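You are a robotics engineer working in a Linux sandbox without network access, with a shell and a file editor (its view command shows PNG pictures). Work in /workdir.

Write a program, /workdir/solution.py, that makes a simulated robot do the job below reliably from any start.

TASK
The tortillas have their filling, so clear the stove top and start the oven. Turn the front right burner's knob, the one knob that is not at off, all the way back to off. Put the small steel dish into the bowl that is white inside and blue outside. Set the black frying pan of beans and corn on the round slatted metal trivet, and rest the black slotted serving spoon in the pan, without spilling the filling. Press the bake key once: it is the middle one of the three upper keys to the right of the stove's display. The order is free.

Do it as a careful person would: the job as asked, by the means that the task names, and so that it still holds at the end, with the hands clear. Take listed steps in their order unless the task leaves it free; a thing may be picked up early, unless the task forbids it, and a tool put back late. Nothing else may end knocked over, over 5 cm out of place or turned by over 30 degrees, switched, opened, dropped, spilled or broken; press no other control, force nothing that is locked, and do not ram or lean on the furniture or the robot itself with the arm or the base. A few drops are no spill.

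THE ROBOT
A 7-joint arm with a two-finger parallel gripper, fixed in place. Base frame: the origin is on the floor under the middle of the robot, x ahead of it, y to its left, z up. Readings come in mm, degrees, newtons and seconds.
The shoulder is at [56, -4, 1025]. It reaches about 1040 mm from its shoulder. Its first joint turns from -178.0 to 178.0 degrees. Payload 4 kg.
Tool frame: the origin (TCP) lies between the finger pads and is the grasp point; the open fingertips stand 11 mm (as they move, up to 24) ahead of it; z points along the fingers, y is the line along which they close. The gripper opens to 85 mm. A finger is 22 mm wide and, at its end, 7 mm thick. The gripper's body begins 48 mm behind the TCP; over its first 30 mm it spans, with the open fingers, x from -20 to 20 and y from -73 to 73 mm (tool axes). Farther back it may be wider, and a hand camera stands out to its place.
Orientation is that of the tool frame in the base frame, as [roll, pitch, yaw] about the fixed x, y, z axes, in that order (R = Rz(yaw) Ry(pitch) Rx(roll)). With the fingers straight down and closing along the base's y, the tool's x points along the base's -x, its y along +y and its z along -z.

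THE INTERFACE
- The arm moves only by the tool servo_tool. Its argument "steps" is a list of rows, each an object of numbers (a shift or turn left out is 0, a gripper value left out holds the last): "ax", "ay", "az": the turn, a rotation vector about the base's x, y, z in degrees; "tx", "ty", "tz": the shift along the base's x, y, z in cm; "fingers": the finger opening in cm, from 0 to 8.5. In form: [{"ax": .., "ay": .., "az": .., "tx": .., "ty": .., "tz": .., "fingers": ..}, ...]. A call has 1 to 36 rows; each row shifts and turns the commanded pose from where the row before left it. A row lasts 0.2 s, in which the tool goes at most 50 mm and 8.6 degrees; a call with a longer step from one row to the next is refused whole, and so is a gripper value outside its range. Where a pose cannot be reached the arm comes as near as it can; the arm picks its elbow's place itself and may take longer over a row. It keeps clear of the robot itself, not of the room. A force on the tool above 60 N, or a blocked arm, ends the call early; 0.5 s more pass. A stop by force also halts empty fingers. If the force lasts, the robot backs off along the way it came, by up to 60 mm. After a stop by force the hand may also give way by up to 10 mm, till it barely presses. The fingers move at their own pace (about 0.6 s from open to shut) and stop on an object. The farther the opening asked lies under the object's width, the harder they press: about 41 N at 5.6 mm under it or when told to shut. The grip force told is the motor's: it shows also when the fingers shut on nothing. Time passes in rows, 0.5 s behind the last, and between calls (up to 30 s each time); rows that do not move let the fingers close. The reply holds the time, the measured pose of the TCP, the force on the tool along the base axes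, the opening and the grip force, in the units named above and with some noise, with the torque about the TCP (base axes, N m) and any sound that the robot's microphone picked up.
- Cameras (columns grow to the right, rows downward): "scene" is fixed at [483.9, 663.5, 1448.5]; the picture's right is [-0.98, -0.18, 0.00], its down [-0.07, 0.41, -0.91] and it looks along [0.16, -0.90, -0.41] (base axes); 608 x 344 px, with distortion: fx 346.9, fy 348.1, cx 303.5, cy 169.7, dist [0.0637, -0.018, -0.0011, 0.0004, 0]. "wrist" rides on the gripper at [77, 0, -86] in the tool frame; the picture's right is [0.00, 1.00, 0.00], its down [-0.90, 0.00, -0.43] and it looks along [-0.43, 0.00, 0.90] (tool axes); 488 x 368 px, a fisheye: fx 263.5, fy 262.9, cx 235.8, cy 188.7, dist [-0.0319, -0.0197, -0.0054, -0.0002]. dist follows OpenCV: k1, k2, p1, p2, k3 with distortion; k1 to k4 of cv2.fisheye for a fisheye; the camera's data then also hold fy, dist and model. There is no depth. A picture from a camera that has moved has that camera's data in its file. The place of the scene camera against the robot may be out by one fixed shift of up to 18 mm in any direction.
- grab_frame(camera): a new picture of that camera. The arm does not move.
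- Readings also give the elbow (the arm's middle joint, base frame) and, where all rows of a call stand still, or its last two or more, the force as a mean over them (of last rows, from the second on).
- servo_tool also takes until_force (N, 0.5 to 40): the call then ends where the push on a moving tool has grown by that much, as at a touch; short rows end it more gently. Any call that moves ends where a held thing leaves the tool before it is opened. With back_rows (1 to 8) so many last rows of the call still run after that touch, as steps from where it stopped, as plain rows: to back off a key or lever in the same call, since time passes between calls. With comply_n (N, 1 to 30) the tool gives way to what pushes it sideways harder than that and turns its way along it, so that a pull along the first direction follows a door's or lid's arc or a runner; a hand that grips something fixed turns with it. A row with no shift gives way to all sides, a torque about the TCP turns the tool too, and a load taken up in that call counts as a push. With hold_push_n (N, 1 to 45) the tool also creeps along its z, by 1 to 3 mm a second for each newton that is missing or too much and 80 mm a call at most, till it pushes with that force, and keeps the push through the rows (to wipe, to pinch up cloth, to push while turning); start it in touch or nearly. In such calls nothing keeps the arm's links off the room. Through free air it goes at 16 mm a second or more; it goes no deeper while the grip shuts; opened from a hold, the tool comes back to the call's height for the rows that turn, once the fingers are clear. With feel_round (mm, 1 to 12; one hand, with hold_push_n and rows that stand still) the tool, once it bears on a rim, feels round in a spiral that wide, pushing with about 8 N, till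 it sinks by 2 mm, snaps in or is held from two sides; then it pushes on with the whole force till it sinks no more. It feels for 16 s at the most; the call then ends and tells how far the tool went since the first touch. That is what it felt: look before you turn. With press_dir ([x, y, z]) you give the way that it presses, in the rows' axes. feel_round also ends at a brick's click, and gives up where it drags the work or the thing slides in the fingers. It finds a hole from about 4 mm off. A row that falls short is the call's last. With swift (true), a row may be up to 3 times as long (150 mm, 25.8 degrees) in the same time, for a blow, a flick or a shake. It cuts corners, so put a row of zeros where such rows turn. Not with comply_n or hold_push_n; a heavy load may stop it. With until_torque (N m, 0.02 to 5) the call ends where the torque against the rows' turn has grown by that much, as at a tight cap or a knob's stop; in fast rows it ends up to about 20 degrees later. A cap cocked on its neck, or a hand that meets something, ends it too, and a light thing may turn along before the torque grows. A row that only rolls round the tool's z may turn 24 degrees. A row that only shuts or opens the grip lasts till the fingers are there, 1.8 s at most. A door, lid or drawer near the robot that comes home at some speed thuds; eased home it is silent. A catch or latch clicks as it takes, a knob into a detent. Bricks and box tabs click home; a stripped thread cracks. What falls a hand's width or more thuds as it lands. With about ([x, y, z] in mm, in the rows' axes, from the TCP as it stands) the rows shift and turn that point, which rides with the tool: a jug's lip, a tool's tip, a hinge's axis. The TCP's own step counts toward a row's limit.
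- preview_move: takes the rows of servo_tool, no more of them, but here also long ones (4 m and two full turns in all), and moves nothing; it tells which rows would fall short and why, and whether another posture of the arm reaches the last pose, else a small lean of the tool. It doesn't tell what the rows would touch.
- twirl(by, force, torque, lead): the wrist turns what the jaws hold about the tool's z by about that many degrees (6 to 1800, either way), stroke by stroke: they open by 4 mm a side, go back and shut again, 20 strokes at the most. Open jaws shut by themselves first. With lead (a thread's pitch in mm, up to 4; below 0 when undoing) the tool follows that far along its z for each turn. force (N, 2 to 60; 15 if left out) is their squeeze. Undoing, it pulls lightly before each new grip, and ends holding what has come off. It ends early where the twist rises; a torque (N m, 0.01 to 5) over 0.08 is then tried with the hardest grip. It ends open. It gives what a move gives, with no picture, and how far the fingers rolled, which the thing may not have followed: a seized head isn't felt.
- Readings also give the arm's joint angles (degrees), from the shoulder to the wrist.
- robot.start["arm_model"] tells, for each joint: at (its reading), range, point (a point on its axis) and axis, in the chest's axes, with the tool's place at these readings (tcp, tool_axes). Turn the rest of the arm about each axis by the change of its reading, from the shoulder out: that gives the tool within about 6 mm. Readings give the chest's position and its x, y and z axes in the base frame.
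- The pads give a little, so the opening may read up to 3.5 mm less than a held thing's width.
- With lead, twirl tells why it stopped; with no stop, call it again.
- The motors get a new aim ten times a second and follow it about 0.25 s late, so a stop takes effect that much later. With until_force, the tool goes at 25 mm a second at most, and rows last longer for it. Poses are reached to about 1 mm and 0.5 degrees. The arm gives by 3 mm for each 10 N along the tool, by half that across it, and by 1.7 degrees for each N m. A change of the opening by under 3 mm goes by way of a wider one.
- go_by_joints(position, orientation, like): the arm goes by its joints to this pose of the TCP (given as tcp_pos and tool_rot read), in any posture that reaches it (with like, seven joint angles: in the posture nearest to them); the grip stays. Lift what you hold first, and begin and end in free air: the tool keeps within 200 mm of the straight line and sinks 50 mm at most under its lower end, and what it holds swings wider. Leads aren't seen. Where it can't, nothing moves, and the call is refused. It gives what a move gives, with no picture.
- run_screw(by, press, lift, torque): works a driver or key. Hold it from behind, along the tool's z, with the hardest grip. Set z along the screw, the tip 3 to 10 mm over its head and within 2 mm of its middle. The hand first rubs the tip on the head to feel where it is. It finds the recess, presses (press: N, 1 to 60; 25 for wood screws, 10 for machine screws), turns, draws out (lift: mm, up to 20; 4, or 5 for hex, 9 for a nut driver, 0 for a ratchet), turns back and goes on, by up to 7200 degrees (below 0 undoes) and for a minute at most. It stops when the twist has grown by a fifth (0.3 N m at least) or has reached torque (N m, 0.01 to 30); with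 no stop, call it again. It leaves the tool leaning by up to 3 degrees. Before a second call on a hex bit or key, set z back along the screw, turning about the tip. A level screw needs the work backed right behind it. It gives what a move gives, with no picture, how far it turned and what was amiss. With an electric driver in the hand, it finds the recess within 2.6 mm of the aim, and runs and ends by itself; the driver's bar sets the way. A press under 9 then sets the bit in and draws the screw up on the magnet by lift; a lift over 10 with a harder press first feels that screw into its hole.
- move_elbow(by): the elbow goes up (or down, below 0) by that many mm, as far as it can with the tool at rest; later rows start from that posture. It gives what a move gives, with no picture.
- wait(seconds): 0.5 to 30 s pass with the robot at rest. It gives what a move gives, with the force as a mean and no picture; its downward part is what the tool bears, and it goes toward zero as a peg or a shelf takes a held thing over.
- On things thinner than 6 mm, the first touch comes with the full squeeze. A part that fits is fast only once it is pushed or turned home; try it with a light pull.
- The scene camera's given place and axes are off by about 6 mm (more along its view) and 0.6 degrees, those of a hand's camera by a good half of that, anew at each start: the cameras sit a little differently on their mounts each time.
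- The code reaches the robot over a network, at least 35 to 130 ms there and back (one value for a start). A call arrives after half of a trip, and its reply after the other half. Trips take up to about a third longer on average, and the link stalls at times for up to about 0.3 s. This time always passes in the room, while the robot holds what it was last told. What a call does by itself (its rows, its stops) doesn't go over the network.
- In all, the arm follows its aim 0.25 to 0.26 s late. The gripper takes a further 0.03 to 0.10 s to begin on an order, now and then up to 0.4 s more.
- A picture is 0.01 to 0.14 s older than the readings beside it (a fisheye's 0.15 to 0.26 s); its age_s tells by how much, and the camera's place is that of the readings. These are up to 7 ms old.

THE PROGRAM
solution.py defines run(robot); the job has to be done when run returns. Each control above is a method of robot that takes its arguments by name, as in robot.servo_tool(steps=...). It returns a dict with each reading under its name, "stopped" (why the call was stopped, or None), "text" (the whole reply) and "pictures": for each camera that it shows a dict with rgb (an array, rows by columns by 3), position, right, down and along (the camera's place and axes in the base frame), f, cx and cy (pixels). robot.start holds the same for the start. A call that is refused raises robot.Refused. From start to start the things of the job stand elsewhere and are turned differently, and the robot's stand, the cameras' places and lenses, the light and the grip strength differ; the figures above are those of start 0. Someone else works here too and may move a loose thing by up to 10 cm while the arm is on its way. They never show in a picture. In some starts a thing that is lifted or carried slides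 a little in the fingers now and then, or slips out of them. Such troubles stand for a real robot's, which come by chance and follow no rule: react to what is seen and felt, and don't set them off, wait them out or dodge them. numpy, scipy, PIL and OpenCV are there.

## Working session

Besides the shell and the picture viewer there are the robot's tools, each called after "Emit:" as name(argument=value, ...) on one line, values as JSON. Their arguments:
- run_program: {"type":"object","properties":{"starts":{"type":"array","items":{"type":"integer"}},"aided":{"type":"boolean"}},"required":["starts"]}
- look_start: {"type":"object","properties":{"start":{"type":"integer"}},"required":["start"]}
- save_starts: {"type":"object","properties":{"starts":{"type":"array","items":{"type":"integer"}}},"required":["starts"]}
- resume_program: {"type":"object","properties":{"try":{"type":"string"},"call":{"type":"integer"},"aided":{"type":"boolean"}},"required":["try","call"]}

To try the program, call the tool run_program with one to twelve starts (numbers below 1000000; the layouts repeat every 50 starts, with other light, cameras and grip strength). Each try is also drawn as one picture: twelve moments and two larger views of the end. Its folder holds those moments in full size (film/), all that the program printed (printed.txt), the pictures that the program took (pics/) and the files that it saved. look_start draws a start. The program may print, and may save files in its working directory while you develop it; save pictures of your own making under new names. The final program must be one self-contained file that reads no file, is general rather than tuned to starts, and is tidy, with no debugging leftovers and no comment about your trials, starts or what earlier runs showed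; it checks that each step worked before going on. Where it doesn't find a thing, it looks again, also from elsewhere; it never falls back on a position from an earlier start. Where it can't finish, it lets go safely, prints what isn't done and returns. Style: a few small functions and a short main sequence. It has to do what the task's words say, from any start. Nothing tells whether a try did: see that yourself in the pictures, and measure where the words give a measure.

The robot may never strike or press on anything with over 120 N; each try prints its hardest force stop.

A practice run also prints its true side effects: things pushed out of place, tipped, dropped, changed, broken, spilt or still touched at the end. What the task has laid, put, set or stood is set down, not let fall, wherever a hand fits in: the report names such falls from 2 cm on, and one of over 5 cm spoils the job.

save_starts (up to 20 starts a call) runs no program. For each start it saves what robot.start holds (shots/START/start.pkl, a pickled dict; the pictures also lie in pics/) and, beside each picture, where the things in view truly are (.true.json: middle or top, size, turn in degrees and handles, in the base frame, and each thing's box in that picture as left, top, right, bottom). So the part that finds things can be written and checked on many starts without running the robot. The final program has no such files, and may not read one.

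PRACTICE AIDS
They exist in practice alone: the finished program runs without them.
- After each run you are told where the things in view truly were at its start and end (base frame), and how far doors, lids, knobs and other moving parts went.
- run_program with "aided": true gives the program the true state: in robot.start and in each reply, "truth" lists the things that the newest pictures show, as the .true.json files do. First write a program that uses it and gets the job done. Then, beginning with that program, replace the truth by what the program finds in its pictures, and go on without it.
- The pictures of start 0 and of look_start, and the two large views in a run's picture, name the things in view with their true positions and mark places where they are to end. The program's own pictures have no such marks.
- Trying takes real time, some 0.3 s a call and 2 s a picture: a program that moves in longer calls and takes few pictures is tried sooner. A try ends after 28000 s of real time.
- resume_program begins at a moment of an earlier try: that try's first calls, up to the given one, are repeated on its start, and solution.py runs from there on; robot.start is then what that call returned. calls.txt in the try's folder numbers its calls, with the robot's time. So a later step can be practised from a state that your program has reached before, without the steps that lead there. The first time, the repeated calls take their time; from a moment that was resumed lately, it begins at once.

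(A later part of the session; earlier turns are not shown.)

```bash
cd /workdir; ls; cat build.sh; wc -l src/*.py
```

```text
allplan.py
base.py
build.sh
cal.pkl
data.py
dishplan.py
ev.py
exp.sh
explore1.py
explore2.py
explore3.py
explore4.py
kin.py
lg.sh
offline.py
pics
pix.py
rep.py
runs
sheet.py
shots
solution.py
solution_final_v1.py
spoonplan.py
src
src_ctx2
src_ctx3
src_ctx4
start0
t.py
t2.py
tab.py
tab.txt
viz.py
x1.py
x2.py
x3.py
x4.py
x5.py
x6.py
x7.py
x8.py
xcommon.py
#!/bin/bash
# build.sh final | dev | truth
cd /workdir/src
case $1 in
final) cat a_core.py b_vision.py c_steps.py > ../solution.py;;
dev) cat a_core.py b_vision.py c_steps.py d_dev.py > ../solution.py;;
truth) cat a_core.py b_vision.py c_steps.py d_dev.py e_truth.py > ../solution.py;;
esac
python3 -c "compile(open('/workdir/solution.py').read(),'s','exec')"
  432 src/a_core.py
  314 src/b_vision.py
  590 src/c_steps.py
   68 src/d_dev.py
   36 src/e_truth.py
   41 src/old_stub.py
 1481 total
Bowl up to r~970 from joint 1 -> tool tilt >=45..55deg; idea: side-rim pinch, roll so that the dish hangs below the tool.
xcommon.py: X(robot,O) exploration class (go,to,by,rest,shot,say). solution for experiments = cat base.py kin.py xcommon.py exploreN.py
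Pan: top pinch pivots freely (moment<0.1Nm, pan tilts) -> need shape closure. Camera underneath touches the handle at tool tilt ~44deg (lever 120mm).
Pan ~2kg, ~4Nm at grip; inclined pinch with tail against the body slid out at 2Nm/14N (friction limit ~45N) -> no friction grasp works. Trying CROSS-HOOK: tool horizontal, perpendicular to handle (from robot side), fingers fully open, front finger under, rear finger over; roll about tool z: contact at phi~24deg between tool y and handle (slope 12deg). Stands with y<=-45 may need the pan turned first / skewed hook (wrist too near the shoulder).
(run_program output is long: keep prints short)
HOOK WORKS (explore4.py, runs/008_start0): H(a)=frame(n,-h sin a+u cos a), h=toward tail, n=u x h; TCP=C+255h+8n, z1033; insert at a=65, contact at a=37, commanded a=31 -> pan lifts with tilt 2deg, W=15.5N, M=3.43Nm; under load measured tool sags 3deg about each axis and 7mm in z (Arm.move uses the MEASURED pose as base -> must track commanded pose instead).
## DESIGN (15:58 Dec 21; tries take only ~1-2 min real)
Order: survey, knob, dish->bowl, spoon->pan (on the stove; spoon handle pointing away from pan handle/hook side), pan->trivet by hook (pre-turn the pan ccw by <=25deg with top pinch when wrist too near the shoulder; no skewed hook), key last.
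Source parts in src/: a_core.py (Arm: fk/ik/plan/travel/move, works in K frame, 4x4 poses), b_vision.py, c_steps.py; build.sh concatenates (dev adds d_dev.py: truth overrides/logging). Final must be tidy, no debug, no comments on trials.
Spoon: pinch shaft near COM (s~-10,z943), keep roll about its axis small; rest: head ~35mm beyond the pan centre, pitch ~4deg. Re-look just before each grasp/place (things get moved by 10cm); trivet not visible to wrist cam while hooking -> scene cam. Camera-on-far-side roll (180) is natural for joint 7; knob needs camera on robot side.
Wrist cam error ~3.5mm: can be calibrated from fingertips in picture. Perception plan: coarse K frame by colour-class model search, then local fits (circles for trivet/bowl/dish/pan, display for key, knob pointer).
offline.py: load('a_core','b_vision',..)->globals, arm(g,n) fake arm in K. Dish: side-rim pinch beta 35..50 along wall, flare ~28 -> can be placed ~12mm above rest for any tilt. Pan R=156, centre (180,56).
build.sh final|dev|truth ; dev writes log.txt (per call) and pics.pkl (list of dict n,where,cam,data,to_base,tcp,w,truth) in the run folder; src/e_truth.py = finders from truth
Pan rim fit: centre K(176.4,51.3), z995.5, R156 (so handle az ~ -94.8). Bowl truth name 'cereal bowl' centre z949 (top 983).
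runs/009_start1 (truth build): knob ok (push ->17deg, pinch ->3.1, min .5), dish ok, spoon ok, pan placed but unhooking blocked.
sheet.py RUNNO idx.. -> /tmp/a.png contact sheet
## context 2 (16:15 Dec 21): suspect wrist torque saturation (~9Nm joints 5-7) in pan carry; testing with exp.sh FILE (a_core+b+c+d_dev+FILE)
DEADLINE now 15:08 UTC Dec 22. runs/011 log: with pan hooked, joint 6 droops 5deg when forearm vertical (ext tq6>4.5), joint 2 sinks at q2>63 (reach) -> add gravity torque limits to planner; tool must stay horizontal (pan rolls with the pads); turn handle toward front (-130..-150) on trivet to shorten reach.
```

```bash
cd /workdir; cat src/a_core.py
```

```text
"""Clear the stove top and start the oven.

Lengths are in mm and angles in degrees; poses are 4 x 4 matrices. Once the stove is found, all
places are in the kitchen frame: its origin is on the floor under the front right knob, x points
into the stove, y to the left and z up.
"""
import itertools

import cv2
import numpy as np
from scipy.ndimage import map_coordinates
from scipy.spatial import cKDTree
from scipy.spatial.transform import Rotation

X, Y, Z = np.eye(3)
CAMERA = np.array([77.0, 0.0, -86.0])       # the wrist camera in the tool frame
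CAMERA_TILT = 25.5
JOINT_TORQUES = np.array([35, 35, 35, 35, 8.1, 8.1, 8.1])      # N m that each joint can hold
COUNTER_Z, STOVE_Z, GRATE_Z = 915.0, 912.0, 946.0
NOTHING = np.zeros((0, 4))

# What stands in the kitchen, as boxes: x from, x to, y from, y to, z from, z to.
FURNITURE = np.array([
    [-122, 700, -2500, -120, 0, COUNTER_Z],
    [12, 700, -112, 625, 0, STOVE_Z],
    [-75, 12, -100, 610, 500, 792],         # oven handle and towel
    [-20, 12, 53, 540, 812, 864],           # the other knobs
    [56, 530, -66, 180, 900, GRATE_Z],
    [10, 515, 300, 620, 940, 975],          # baking sheet
    [56, 530, 330, 575, 900, GRATE_Z],
    [570, 700, -112, 625, 900, 1085],       # back panel
    [588, 700, -112, 625, 1085, 1205],
    [333, 400, -427, -287, 900, 1108],      # bag of cheese
    [400, 700, -545, -335, 900, 1115],      # toaster
    [385, 700, -810, -585, 900, 1345],      # blender
    [480, 700, -295, -150, 900, 1105],      # knife block
    [340, 700, -2500, -130, 1340, 2200],    # wall cupboards
    [680, 900, -2500, 2000, 0, 2500],       # wall
], float)


class Trouble(Exception):
    """A step did not work out."""


# ---------------------------------------------------------------- geometry

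def unit(v):
    return np.asarray(v, float) / np.linalg.norm(v, axis=-1, keepdims=True)


def heading(azimuth):
    a = np.radians(azimuth)
    return np.stack([np.cos(a), np.sin(a), np.zeros_like(a)], -1)


def azimuth_of(v):
    return np.degrees(np.arctan2(v[1], v[0]))


def shift(offset):
    pose = np.eye(4)
    pose[:3, 3] = offset
    return pose


def turn(axis, angle):
    pose = np.eye(4)
    pose[:3, :3] = Rotation.from_rotvec(unit(axis) * angle, degrees=True).as_matrix()
    return pose


def standing(place, azimuth):
    """The pose of a thing at that place, turned about the vertical."""
    return shift(place) @ turn(Z, azimuth)


def pointing(place, azimuth, tilt, roll=0.0):
    """A tool pose: fingers down, then swung up by tilt toward azimuth. At roll 0 the camera is on top."""
    return standing(place, azimuth) @ turn(Y, -tilt) @ turn(X, 180) @ turn(Z, roll)


def apply(pose, points):
    return np.asarray(points, float) @ np.swapaxes(pose[..., :3, :3], -1, -2) + pose[..., None, :3, 3].reshape(
        pose.shape[:-2] + (1,) * (pose.ndim > 2) + (3,))


def difference(a, b):
    """The shift and the rotation vector that lead from pose a to pose b."""
    spin = Rotation.from_matrix(b[..., :3, :3] @ np.swapaxes(a[..., :3, :3], -1, -2))
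    return b[..., :3, 3] - a[..., :3, 3], spin.as_rotvec(degrees=True)


def between(a, b, step, angle):
    """Evenly spaced poses after a, up to b. Both may be stacks of poses."""
    offset, spin = difference(a, b)
    count = int(np.ceil(max(np.linalg.norm(offset, axis=-1).max() / step,
                            np.linalg.norm(spin, axis=-1).max() / angle, 1e-3)))
    poses = []
    for part in np.arange(1, count + 1) / count:
        pose = a.copy()
        pose[..., :3, :3] = Rotation.from_rotvec(spin * part, degrees=True).as_matrix() @ a[..., :3, :3]
        pose[..., :3, 3] += offset * part
        poses.append(pose)
    return poses


def ring(radius, z, count=48):
    return heading(np.arange(count) * 360 / count) * radius + z * Z


def shell(profile, spacing=6.0):
    """Points on a round vessel, from its (radius, height) profile."""
    rings = [ring(r, z, int(2 * np.pi * r / spacing) + 1)
             for a, b in zip(profile, profile[1:])
             for r, z in np.linspace(a, b, int(np.hypot(*np.subtract(a, b)) / spacing) + 2)]
    return np.vstack(rings)


def surfaces(balls):
    """Points on each of the balls (x, y, z, radius)."""
    directions = unit([d for d in itertools.product((-1, 0, 1), repeat=3) if any(d)])
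    return balls[:, None, :3] + balls[:, None, 3:] * directions


def tip_reach(opening):
    """How far the fingertips stand ahead of the TCP."""
    return np.sqrt(57.5 ** 2 - (opening / 2 - 5.7) ** 2) - 33


def hand_balls(opening):
    """Balls (x, y, z, radius) in the tool frame that fill out the hand."""
    half, tip = opening / 2, tip_reach(opening)
    side = [[7, half + 4, tip - 4, 4], [-7, half + 4, tip - 4, 4], [6, half + 5, tip - 17, 6],
            [-6, half + 5, tip - 17, 6], [0, half + 8, tip - 32, 12], [0, half + 21, tip - 50, 12],
            [0, half / 2 + 43, tip - 68, 11], [0, 60, -70, 12], [9, half / 2 + 9, -45, 11],
            [-9, half / 2 + 9, -45, 11], [0, 6, -92, 42], [55, 25, -165, 25]]
    middle = [[0, 0, -118, 40], [0, 0, -165, 46], [0, 0, -215, 46], [0, 0, -265, 46],
              [80, 0, -94, 25], [55, 0, -125, 20], [-20, 0, -82, 22]]
    return np.vstack([side, np.multiply(side, [1, -1, 1, 1]), middle])


def finger_balls(opening):
    """Those that show in the wrist camera's pictures, with a margin."""
    balls = hand_balls(opening)
    return np.vstack([balls[(balls[:, 0] < 20) & (balls[:, 2] > -100)], [0, 0, -70, 28]]) + [0, 0, 0, 5]


# ---------------------------------------------------------------- the arm

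class Arm:
    """The robot, with a model of its joints and of what is around it."""

    def __init__(self, robot):
        self.robot, self.reading = robot, robot.start
        self.to_base = np.eye(4)
        self.boxes = np.array([[100.0, 2000, -2000, 2000, 0, 1060]])    # kept clear till the stove is found
        self.things = {}                                                # name: points on its surface
        self.held = NOTHING                                             # balls that ride with the tool
        self.way_out = []                                               # poses that lead back to free air
        self.taken_from = None                                          # the poses over and at a held thing's old place
        self.seen = {}                                                  # name: pose when last seen
        self.missed_at = []                                             # where things lay that a pinch has missed
        self.spoon_in_pan = None                                        # the spoon's pose in the pan's frame
        self.key_touched = False
        self.camera_error = np.zeros(3)
        self.aim = self.pose
        model = robot.start["arm_model"]
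        chest = shift(robot.start["chest position"])
        chest[:3, :3] = np.transpose(robot.start["chest axes"])
        self.rest_angles, self.limits = np.array(model["at"]), np.array(model["range"])
        self.pivots = apply(chest, model["point"])
        self.axes = unit(np.array(model["axis"]) @ chest[:3, :3].T)
        self.rest_pose = shift(model["tcp"])
        self.rest_pose[:3, :3] = Rotation.from_matrix(np.transpose(model["tool_axes"])).as_matrix()
        self.rest_pose = chest @ self.rest_pose

    def work_in(self, kitchen):
        """From now on use the frame whose pose in the present frame is given."""
        self.to_base = self.to_base @ kitchen
        self.aim = np.linalg.inv(kitchen) @ self.aim
        self.boxes, self.seen = FURNITURE, {}

    @property
    def pose(self):
        pose = shift(self.reading["tcp_pos"])
        pose[:3, :3] = Rotation.from_euler("xyz", self.reading["tool_rot"], degrees=True).as_matrix()
        return np.linalg.inv(self.to_base) @ pose

    @property
    def angles(self):
        return np.array(self.reading["joint angles"], float)

    @property
    def opening(self):
        return self.reading["gripper_width"]

    @property
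    def shoulder(self):
        return apply(np.linalg.inv(self.to_base), self.pivots[1])

    def forget(self, *names):
        for name in names:
            self.things.pop(name, None)

    def bearing(self, place):
        return azimuth_of(np.asarray(place) - self.shoulder)

    # -------- kinematics and planning

    def forward(self, angles):
        """Tool poses, joint places and joint axes for a stack of postures."""
        chain = np.tile(np.linalg.inv(self.to_base), (len(angles), 1, 1))
        places, axes = [], []
        for pivot, axis, change in zip(self.pivots, self.axes, (angles - self.rest_angles).T):
            places.append(chain[:, :3, :3] @ pivot + chain[:, :3, 3])
            axes.append(chain[:, :3, :3] @ axis)
            chain[:, :3, :3] = chain[:, :3, :3] @ Rotation.from_rotvec(np.outer(change, axis), degrees=True).as_matrix()
            chain[:, :3, 3] = places[-1] - chain[:, :3, :3] @ pivot
        return chain @ self.rest_pose, np.stack(places, 1), np.stack(axes, 1)

    def inverse(self, goals, angles, rounds):
        """Postures near the given ones that reach the goals, and by how much they miss them."""
        for _ in range(rounds):
            poses, places, axes = self.forward(angles)
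            offset, spin = difference(poses, goals)
            error = np.hstack([offset / 300, np.radians(spin)])
            jacobian = np.concatenate([np.cross(axes, poses[:, None, :3, 3] - places) / 300, axes], 2)
            square = jacobian.transpose(0, 2, 1) @ jacobian + 5e-4 * np.eye(6)
            change = np.degrees(jacobian @ np.linalg.solve(square, error[..., None]))[..., 0]
            change /= np.maximum(1, np.abs(change).max(1, keepdims=True) / 25)
            angles = np.clip(angles + change, self.limits[:, 0] + 1, self.limits[:, 1] - 1)
        return angles, 300 * np.linalg.norm(error, axis=1)

    def gaps(self, centres, radii):
        """How far balls are from the furniture and from the loose things."""
        gap = np.full(centres.shape[:-1], 60.0) + radii
        for box in self.boxes:
            out = np.maximum(box[0::2] - centres, centres - box[1::2])
            gap = np.minimum(gap, np.linalg.norm(np.maximum(out, 0), axis=-1) + np.minimum(out.max(-1), 0))
        if self.things:
            tree = cKDTree(np.vstack(list(self.things.values())))
            gap = np.minimum(gap, tree.query(centres, distance_upper_bound=90)[0])
        return gap - radii

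    def hand_gaps(self, poses, balls):
        return self.gaps(apply(poses, balls[:, :3]), balls[:, 3])

    def arm_gaps(self, angles, balls):
        """The gaps of the forearm to the room, and of the hand to the robot's own column."""
        poses, places, _ = self.forward(angles)
        forearm = np.linspace(places[:, 3], places[:, 5], 5, axis=1)
        spots = np.concatenate([apply(poses, balls[:, :3]), forearm[:, -1:]], 1) - self.shoulder
        spots[..., 2] = np.maximum(spots[..., 2] - 30, 0)
        own = np.linalg.norm(spots, axis=-1) - np.append(balls[:, 3], 46) - 65
        return np.hstack([self.gaps(forearm, 60.0), own.min(1, keepdims=True)])

    def effort(self, angles, burden):
        """The largest share of a joint's strength that holds the arm and a burden (x, y, z on the tool, N)."""
        poses, places, axes = self.forward(angles)
        weights = [(places[:, [1, 3]].mean(1), 23, 3), (places[:, [3, 5]].mean(1), 16, 5),
                   (apply(poses, [-155 * Z])[:, 0], 23, 7), (apply(poses, [burden[:3]])[:, 0], burden[3], 7)]
        torques = sum((np.cross(centre[:, None] - places, weight * Z) * axes).sum(2) * (np.arange(7) < joints)
                      for centre, weight, joints in weights)
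        return (np.abs(torques) / 1000 / JOINT_TORQUES).max(1)

    @staticmethod
    def crowding(gaps):
        """A cost that rises steeply as gaps close."""
        return np.exp(-np.maximum(gaps, -60) / 6).sum(-1)

    def plan(self, paths, opening, costs=0.0, held=NOTHING, burdens=None, touching=0):
        """Choose among paths (lists of poses) the one that the arm follows best.

        held are balls that ride with the tool, burdens what it bears at each pose of a path.
        The last so many stations as touching tells need only be within reach, not in free air.
        Returns the path's number and the posture in which to begin it.
        """
        balls = np.vstack([hand_balls(opening), held])
        legs = np.swapaxes(paths, 0, 1)
        burdens = np.zeros((len(legs), 4)) if burdens is None else burdens
        stations = [(legs[0], burdens[0])]
        for a, b, burden in zip(legs, legs[1:], burdens[1:]):
            stations += [(poses, burden) for poses in between(a, b, 35, 10)]
        gaps = np.min([self.hand_gaps(poses, balls) for poses, _ in stations[:len(stations) - touching]], 0)
        costs = costs + 10 * self.crowding(gaps)
        order = [i for i in np.argsort(costs) if gaps[i].min() > -2]
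        best = (np.inf, None, None)
        for first in range(0, len(order), 30):
            if costs[order[first]] + 30 > best[0]:
                break
            seeds = self.seeds(legs[0][order[first]], bool(np.any(burdens)))
            found = self.best_posture(order[first:first + 30], seeds, stations, costs, balls)
            best = min(best, found, key=lambda choice: choice[0])
        if best[1] is None:
            raise Trouble("the arm finds no free way there")
        return best[1], best[2]

    def seeds(self, pose, laden):
        """Postures to search from. For a load, the elbow may lie out to the side, which spares the wrist."""
        ahead = azimuth_of(apply(self.to_base, pose[:3, 3]) - self.pivots[0])
        arms = [(0, 30, 0, 80), (-35, 30, -35, 80), (35, 30, 35, 80)] + [(-70, 70, -80, 120), (70, 70, 80, 120)] * laden
        return [self.angles] + [[ahead + a1, a2, a3, a4, a5, a6, a7] for a1, a2, a3, a4 in arms
                                for a5, a6 in ((0, 60), (0, -50), (-70, 60), (70, 60)) for a7 in (-110, 0, 110)]

    def best_posture(self, numbers, seeds, stations, costs, balls):
        """Follow the numbered paths from several postures; gives the best cost, number and posture."""
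        number = np.repeat(numbers, len(seeds))
        start, miss = self.inverse(stations[0][0][number], np.tile(seeds, (len(numbers), 1)), 25)
        number, start = number[miss < 2], start[miss < 2]
        angles, strain = start, np.zeros(len(start))
        for poses, burden in stations:
            if not len(number):
                break
            reached, miss = self.inverse(poses[number], angles, 5)
            gaps, effort = self.arm_gaps(reached, balls), self.effort(reached, burden)
            room = np.minimum(reached - self.limits[:, 0], self.limits[:, 1] - reached)
            jump = np.abs(reached - angles).max(1)
            strain = np.maximum(strain, 10 * self.crowding(gaps) + 60 * np.exp(-room / 8).sum(1)
                                + 600 * np.maximum(effort - 0.9, 0) + np.maximum(jump - 15, 0)
                                + np.maximum(-10 - reached[:, 1], 0) + 0.2 * np.abs(reached[:, 2])
                                + 8 * (reached[:, 5] < 10))
            good = (miss < 2) & (gaps.min(1) > 0) & (effort < 0.99)
            number, start, angles, strain = number[good], start[good], reached[good], strain[good]
        if not len(number):
            return np.inf, None, None
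        total = costs[number] + strain + 0.05 * np.abs(start - self.angles).max(1)
        return total.min(), number[total.argmin()], start[total.argmin()]

    def joint_path(self, goal, balls):
        """Postures from the present one to the goal, with a detour where the straight way is tight."""
        start = self.angles
        detours = np.random.default_rng(0).normal(size=(120, 7)) * [15, 20, 15, 20, 20, 30, 15]
        detours[0] = 0
        part = np.linspace(0, 1, 25)[:, None, None]
        ways = start + part * (goal - start) + np.sqrt(np.sin(np.pi * part).clip(0)) * detours
        ways = np.clip(ways, self.limits[:, 0], self.limits[:, 1])
        gaps = np.array([np.hstack([self.hand_gaps(self.forward(angles)[0], balls), self.arm_gaps(angles, balls)])
                         for angles in ways[1:-1]])
        tools = np.array([self.forward(angles)[0][:, :3, 3] for angles in ways])
        length = np.linalg.norm(np.diff(tools, axis=0), axis=2).sum(0)
        best = np.argmin(self.crowding(gaps - 25).sum(0) + 0.03 * np.linalg.norm(detours, axis=1) + 0.01 * length)
        if gaps[:, best].min() < 0:
            raise Trouble("the arm finds no free way there")
        return ways[:, best]

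    # -------- moving

    def travel(self, pose, posture):
        """Go through free air to a pose, arriving in the given posture."""
        way = self.joint_path(posture, np.vstack([hand_balls(self.opening), self.held]))
        poses, last = [*self.forward(way[:-1])[0], pose], 0
        for number, angles in enumerate(way):
            behind, ahead = np.abs(angles - way[last]).max(), np.abs(angles - posture).max()
            if number == len(way) - 1 or (behind > 28 and ahead > 10):
                try:
                    self.go_by_joints(poses[number], angles)
                except self.robot.Refused:
                    self.move(*poses[last + 1:number + 1])
                last = number

    def go_by_joints(self, pose, posture):
        goal = self.to_base @ pose
        self.reading = self.robot.go_by_joints(
            position=goal[:3, 3].tolist(), like=posture.tolist(),
            orientation=Rotation.from_matrix(goal[:3, :3]).as_euler("xyz", degrees=True).tolist())
        self.aim = self.pose if self.reading["stopped"] else pose
        if self.reading["stopped"]:
            raise Trouble(f"a move was stopped: {self.reading['stopped']}")

    def begin(self, paths, opening, costs=0.0):
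        """Choose one of the paths, go to its first pose and return its number."""
        number, posture = self.plan(paths, opening, costs, self.held)
        self.travel(paths[number][0], posture)
        return number

    def servo(self, **orders):
        try:
            self.reading = self.robot.servo_tool(**orders)
        except self.robot.Refused as refusal:
            self.load()
            self.aim = self.pose
            raise Trouble(f"a move was refused: {refusal}") from None

    def move(self, *goals, step=30.0, angle=6.0, touch=None):
        """Go in straight lines through the goals. With touch (N), stop at one and return True."""
        rows, last = [], self.aim
        for goal in goals:
            for pose in between(last, goal, step, angle):
                offset, spin = difference(self.to_base @ last, self.to_base @ pose)
                rows.append(dict(zip(("tx", "ty", "tz", "ax", "ay", "az"), np.append(offset / 10, spin).tolist())))
                last = pose
        for first in range(0, len(rows), 36):
            self.servo(steps=rows[first:first + 36], **({"until_force": touch} if touch else {}))
            stopped = self.reading["stopped"]
            if stopped or "out of reach" in self.reading["text"]:
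                self.aim = self.pose
                if touch and stopped and "as much as was asked" in stopped:
                    return True
                raise Trouble(f"a move was stopped: {stopped or 'out of reach'}")
        self.aim = last
        return False

    def press(self, direction, force):
        """Creep forward till the tool pushes with that force. Returns the sounds heard."""
        self.servo(steps=[{"tx": 0}] * 9, hold_push_n=force, press_dir=(self.to_base[:3, :3] @ direction).tolist())
        self.aim = self.pose
        return self.reading.get("heard", "")

    def grip(self, opening):
        self.servo(steps=[{"fingers": opening / 10}])

    def load(self):
        """The mean force and moment on the resting tool."""
        self.reading = self.robot.wait(seconds=0.6)
        spin = self.to_base[:3, :3]
        return np.array(self.reading["force"]) @ spin, np.array(self.reading["moment"]) @ spin

    # -------- looking

    def picture(self):
        """What the wrist camera sees past the fingers and what they hold."""
        view = self.view("wrist")
        view.position += self.pose[:3, :3] @ self.camera_error
        for points in surfaces(np.vstack([finger_balls(self.opening), self.held])):
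            view.hide(apply(self.pose, points))
        return view

    def view(self, camera, frame=np.eye(4)):
        return View(self.robot.grab_frame(camera=camera)["pictures"][camera], np.linalg.inv(self.to_base @ frame))
```

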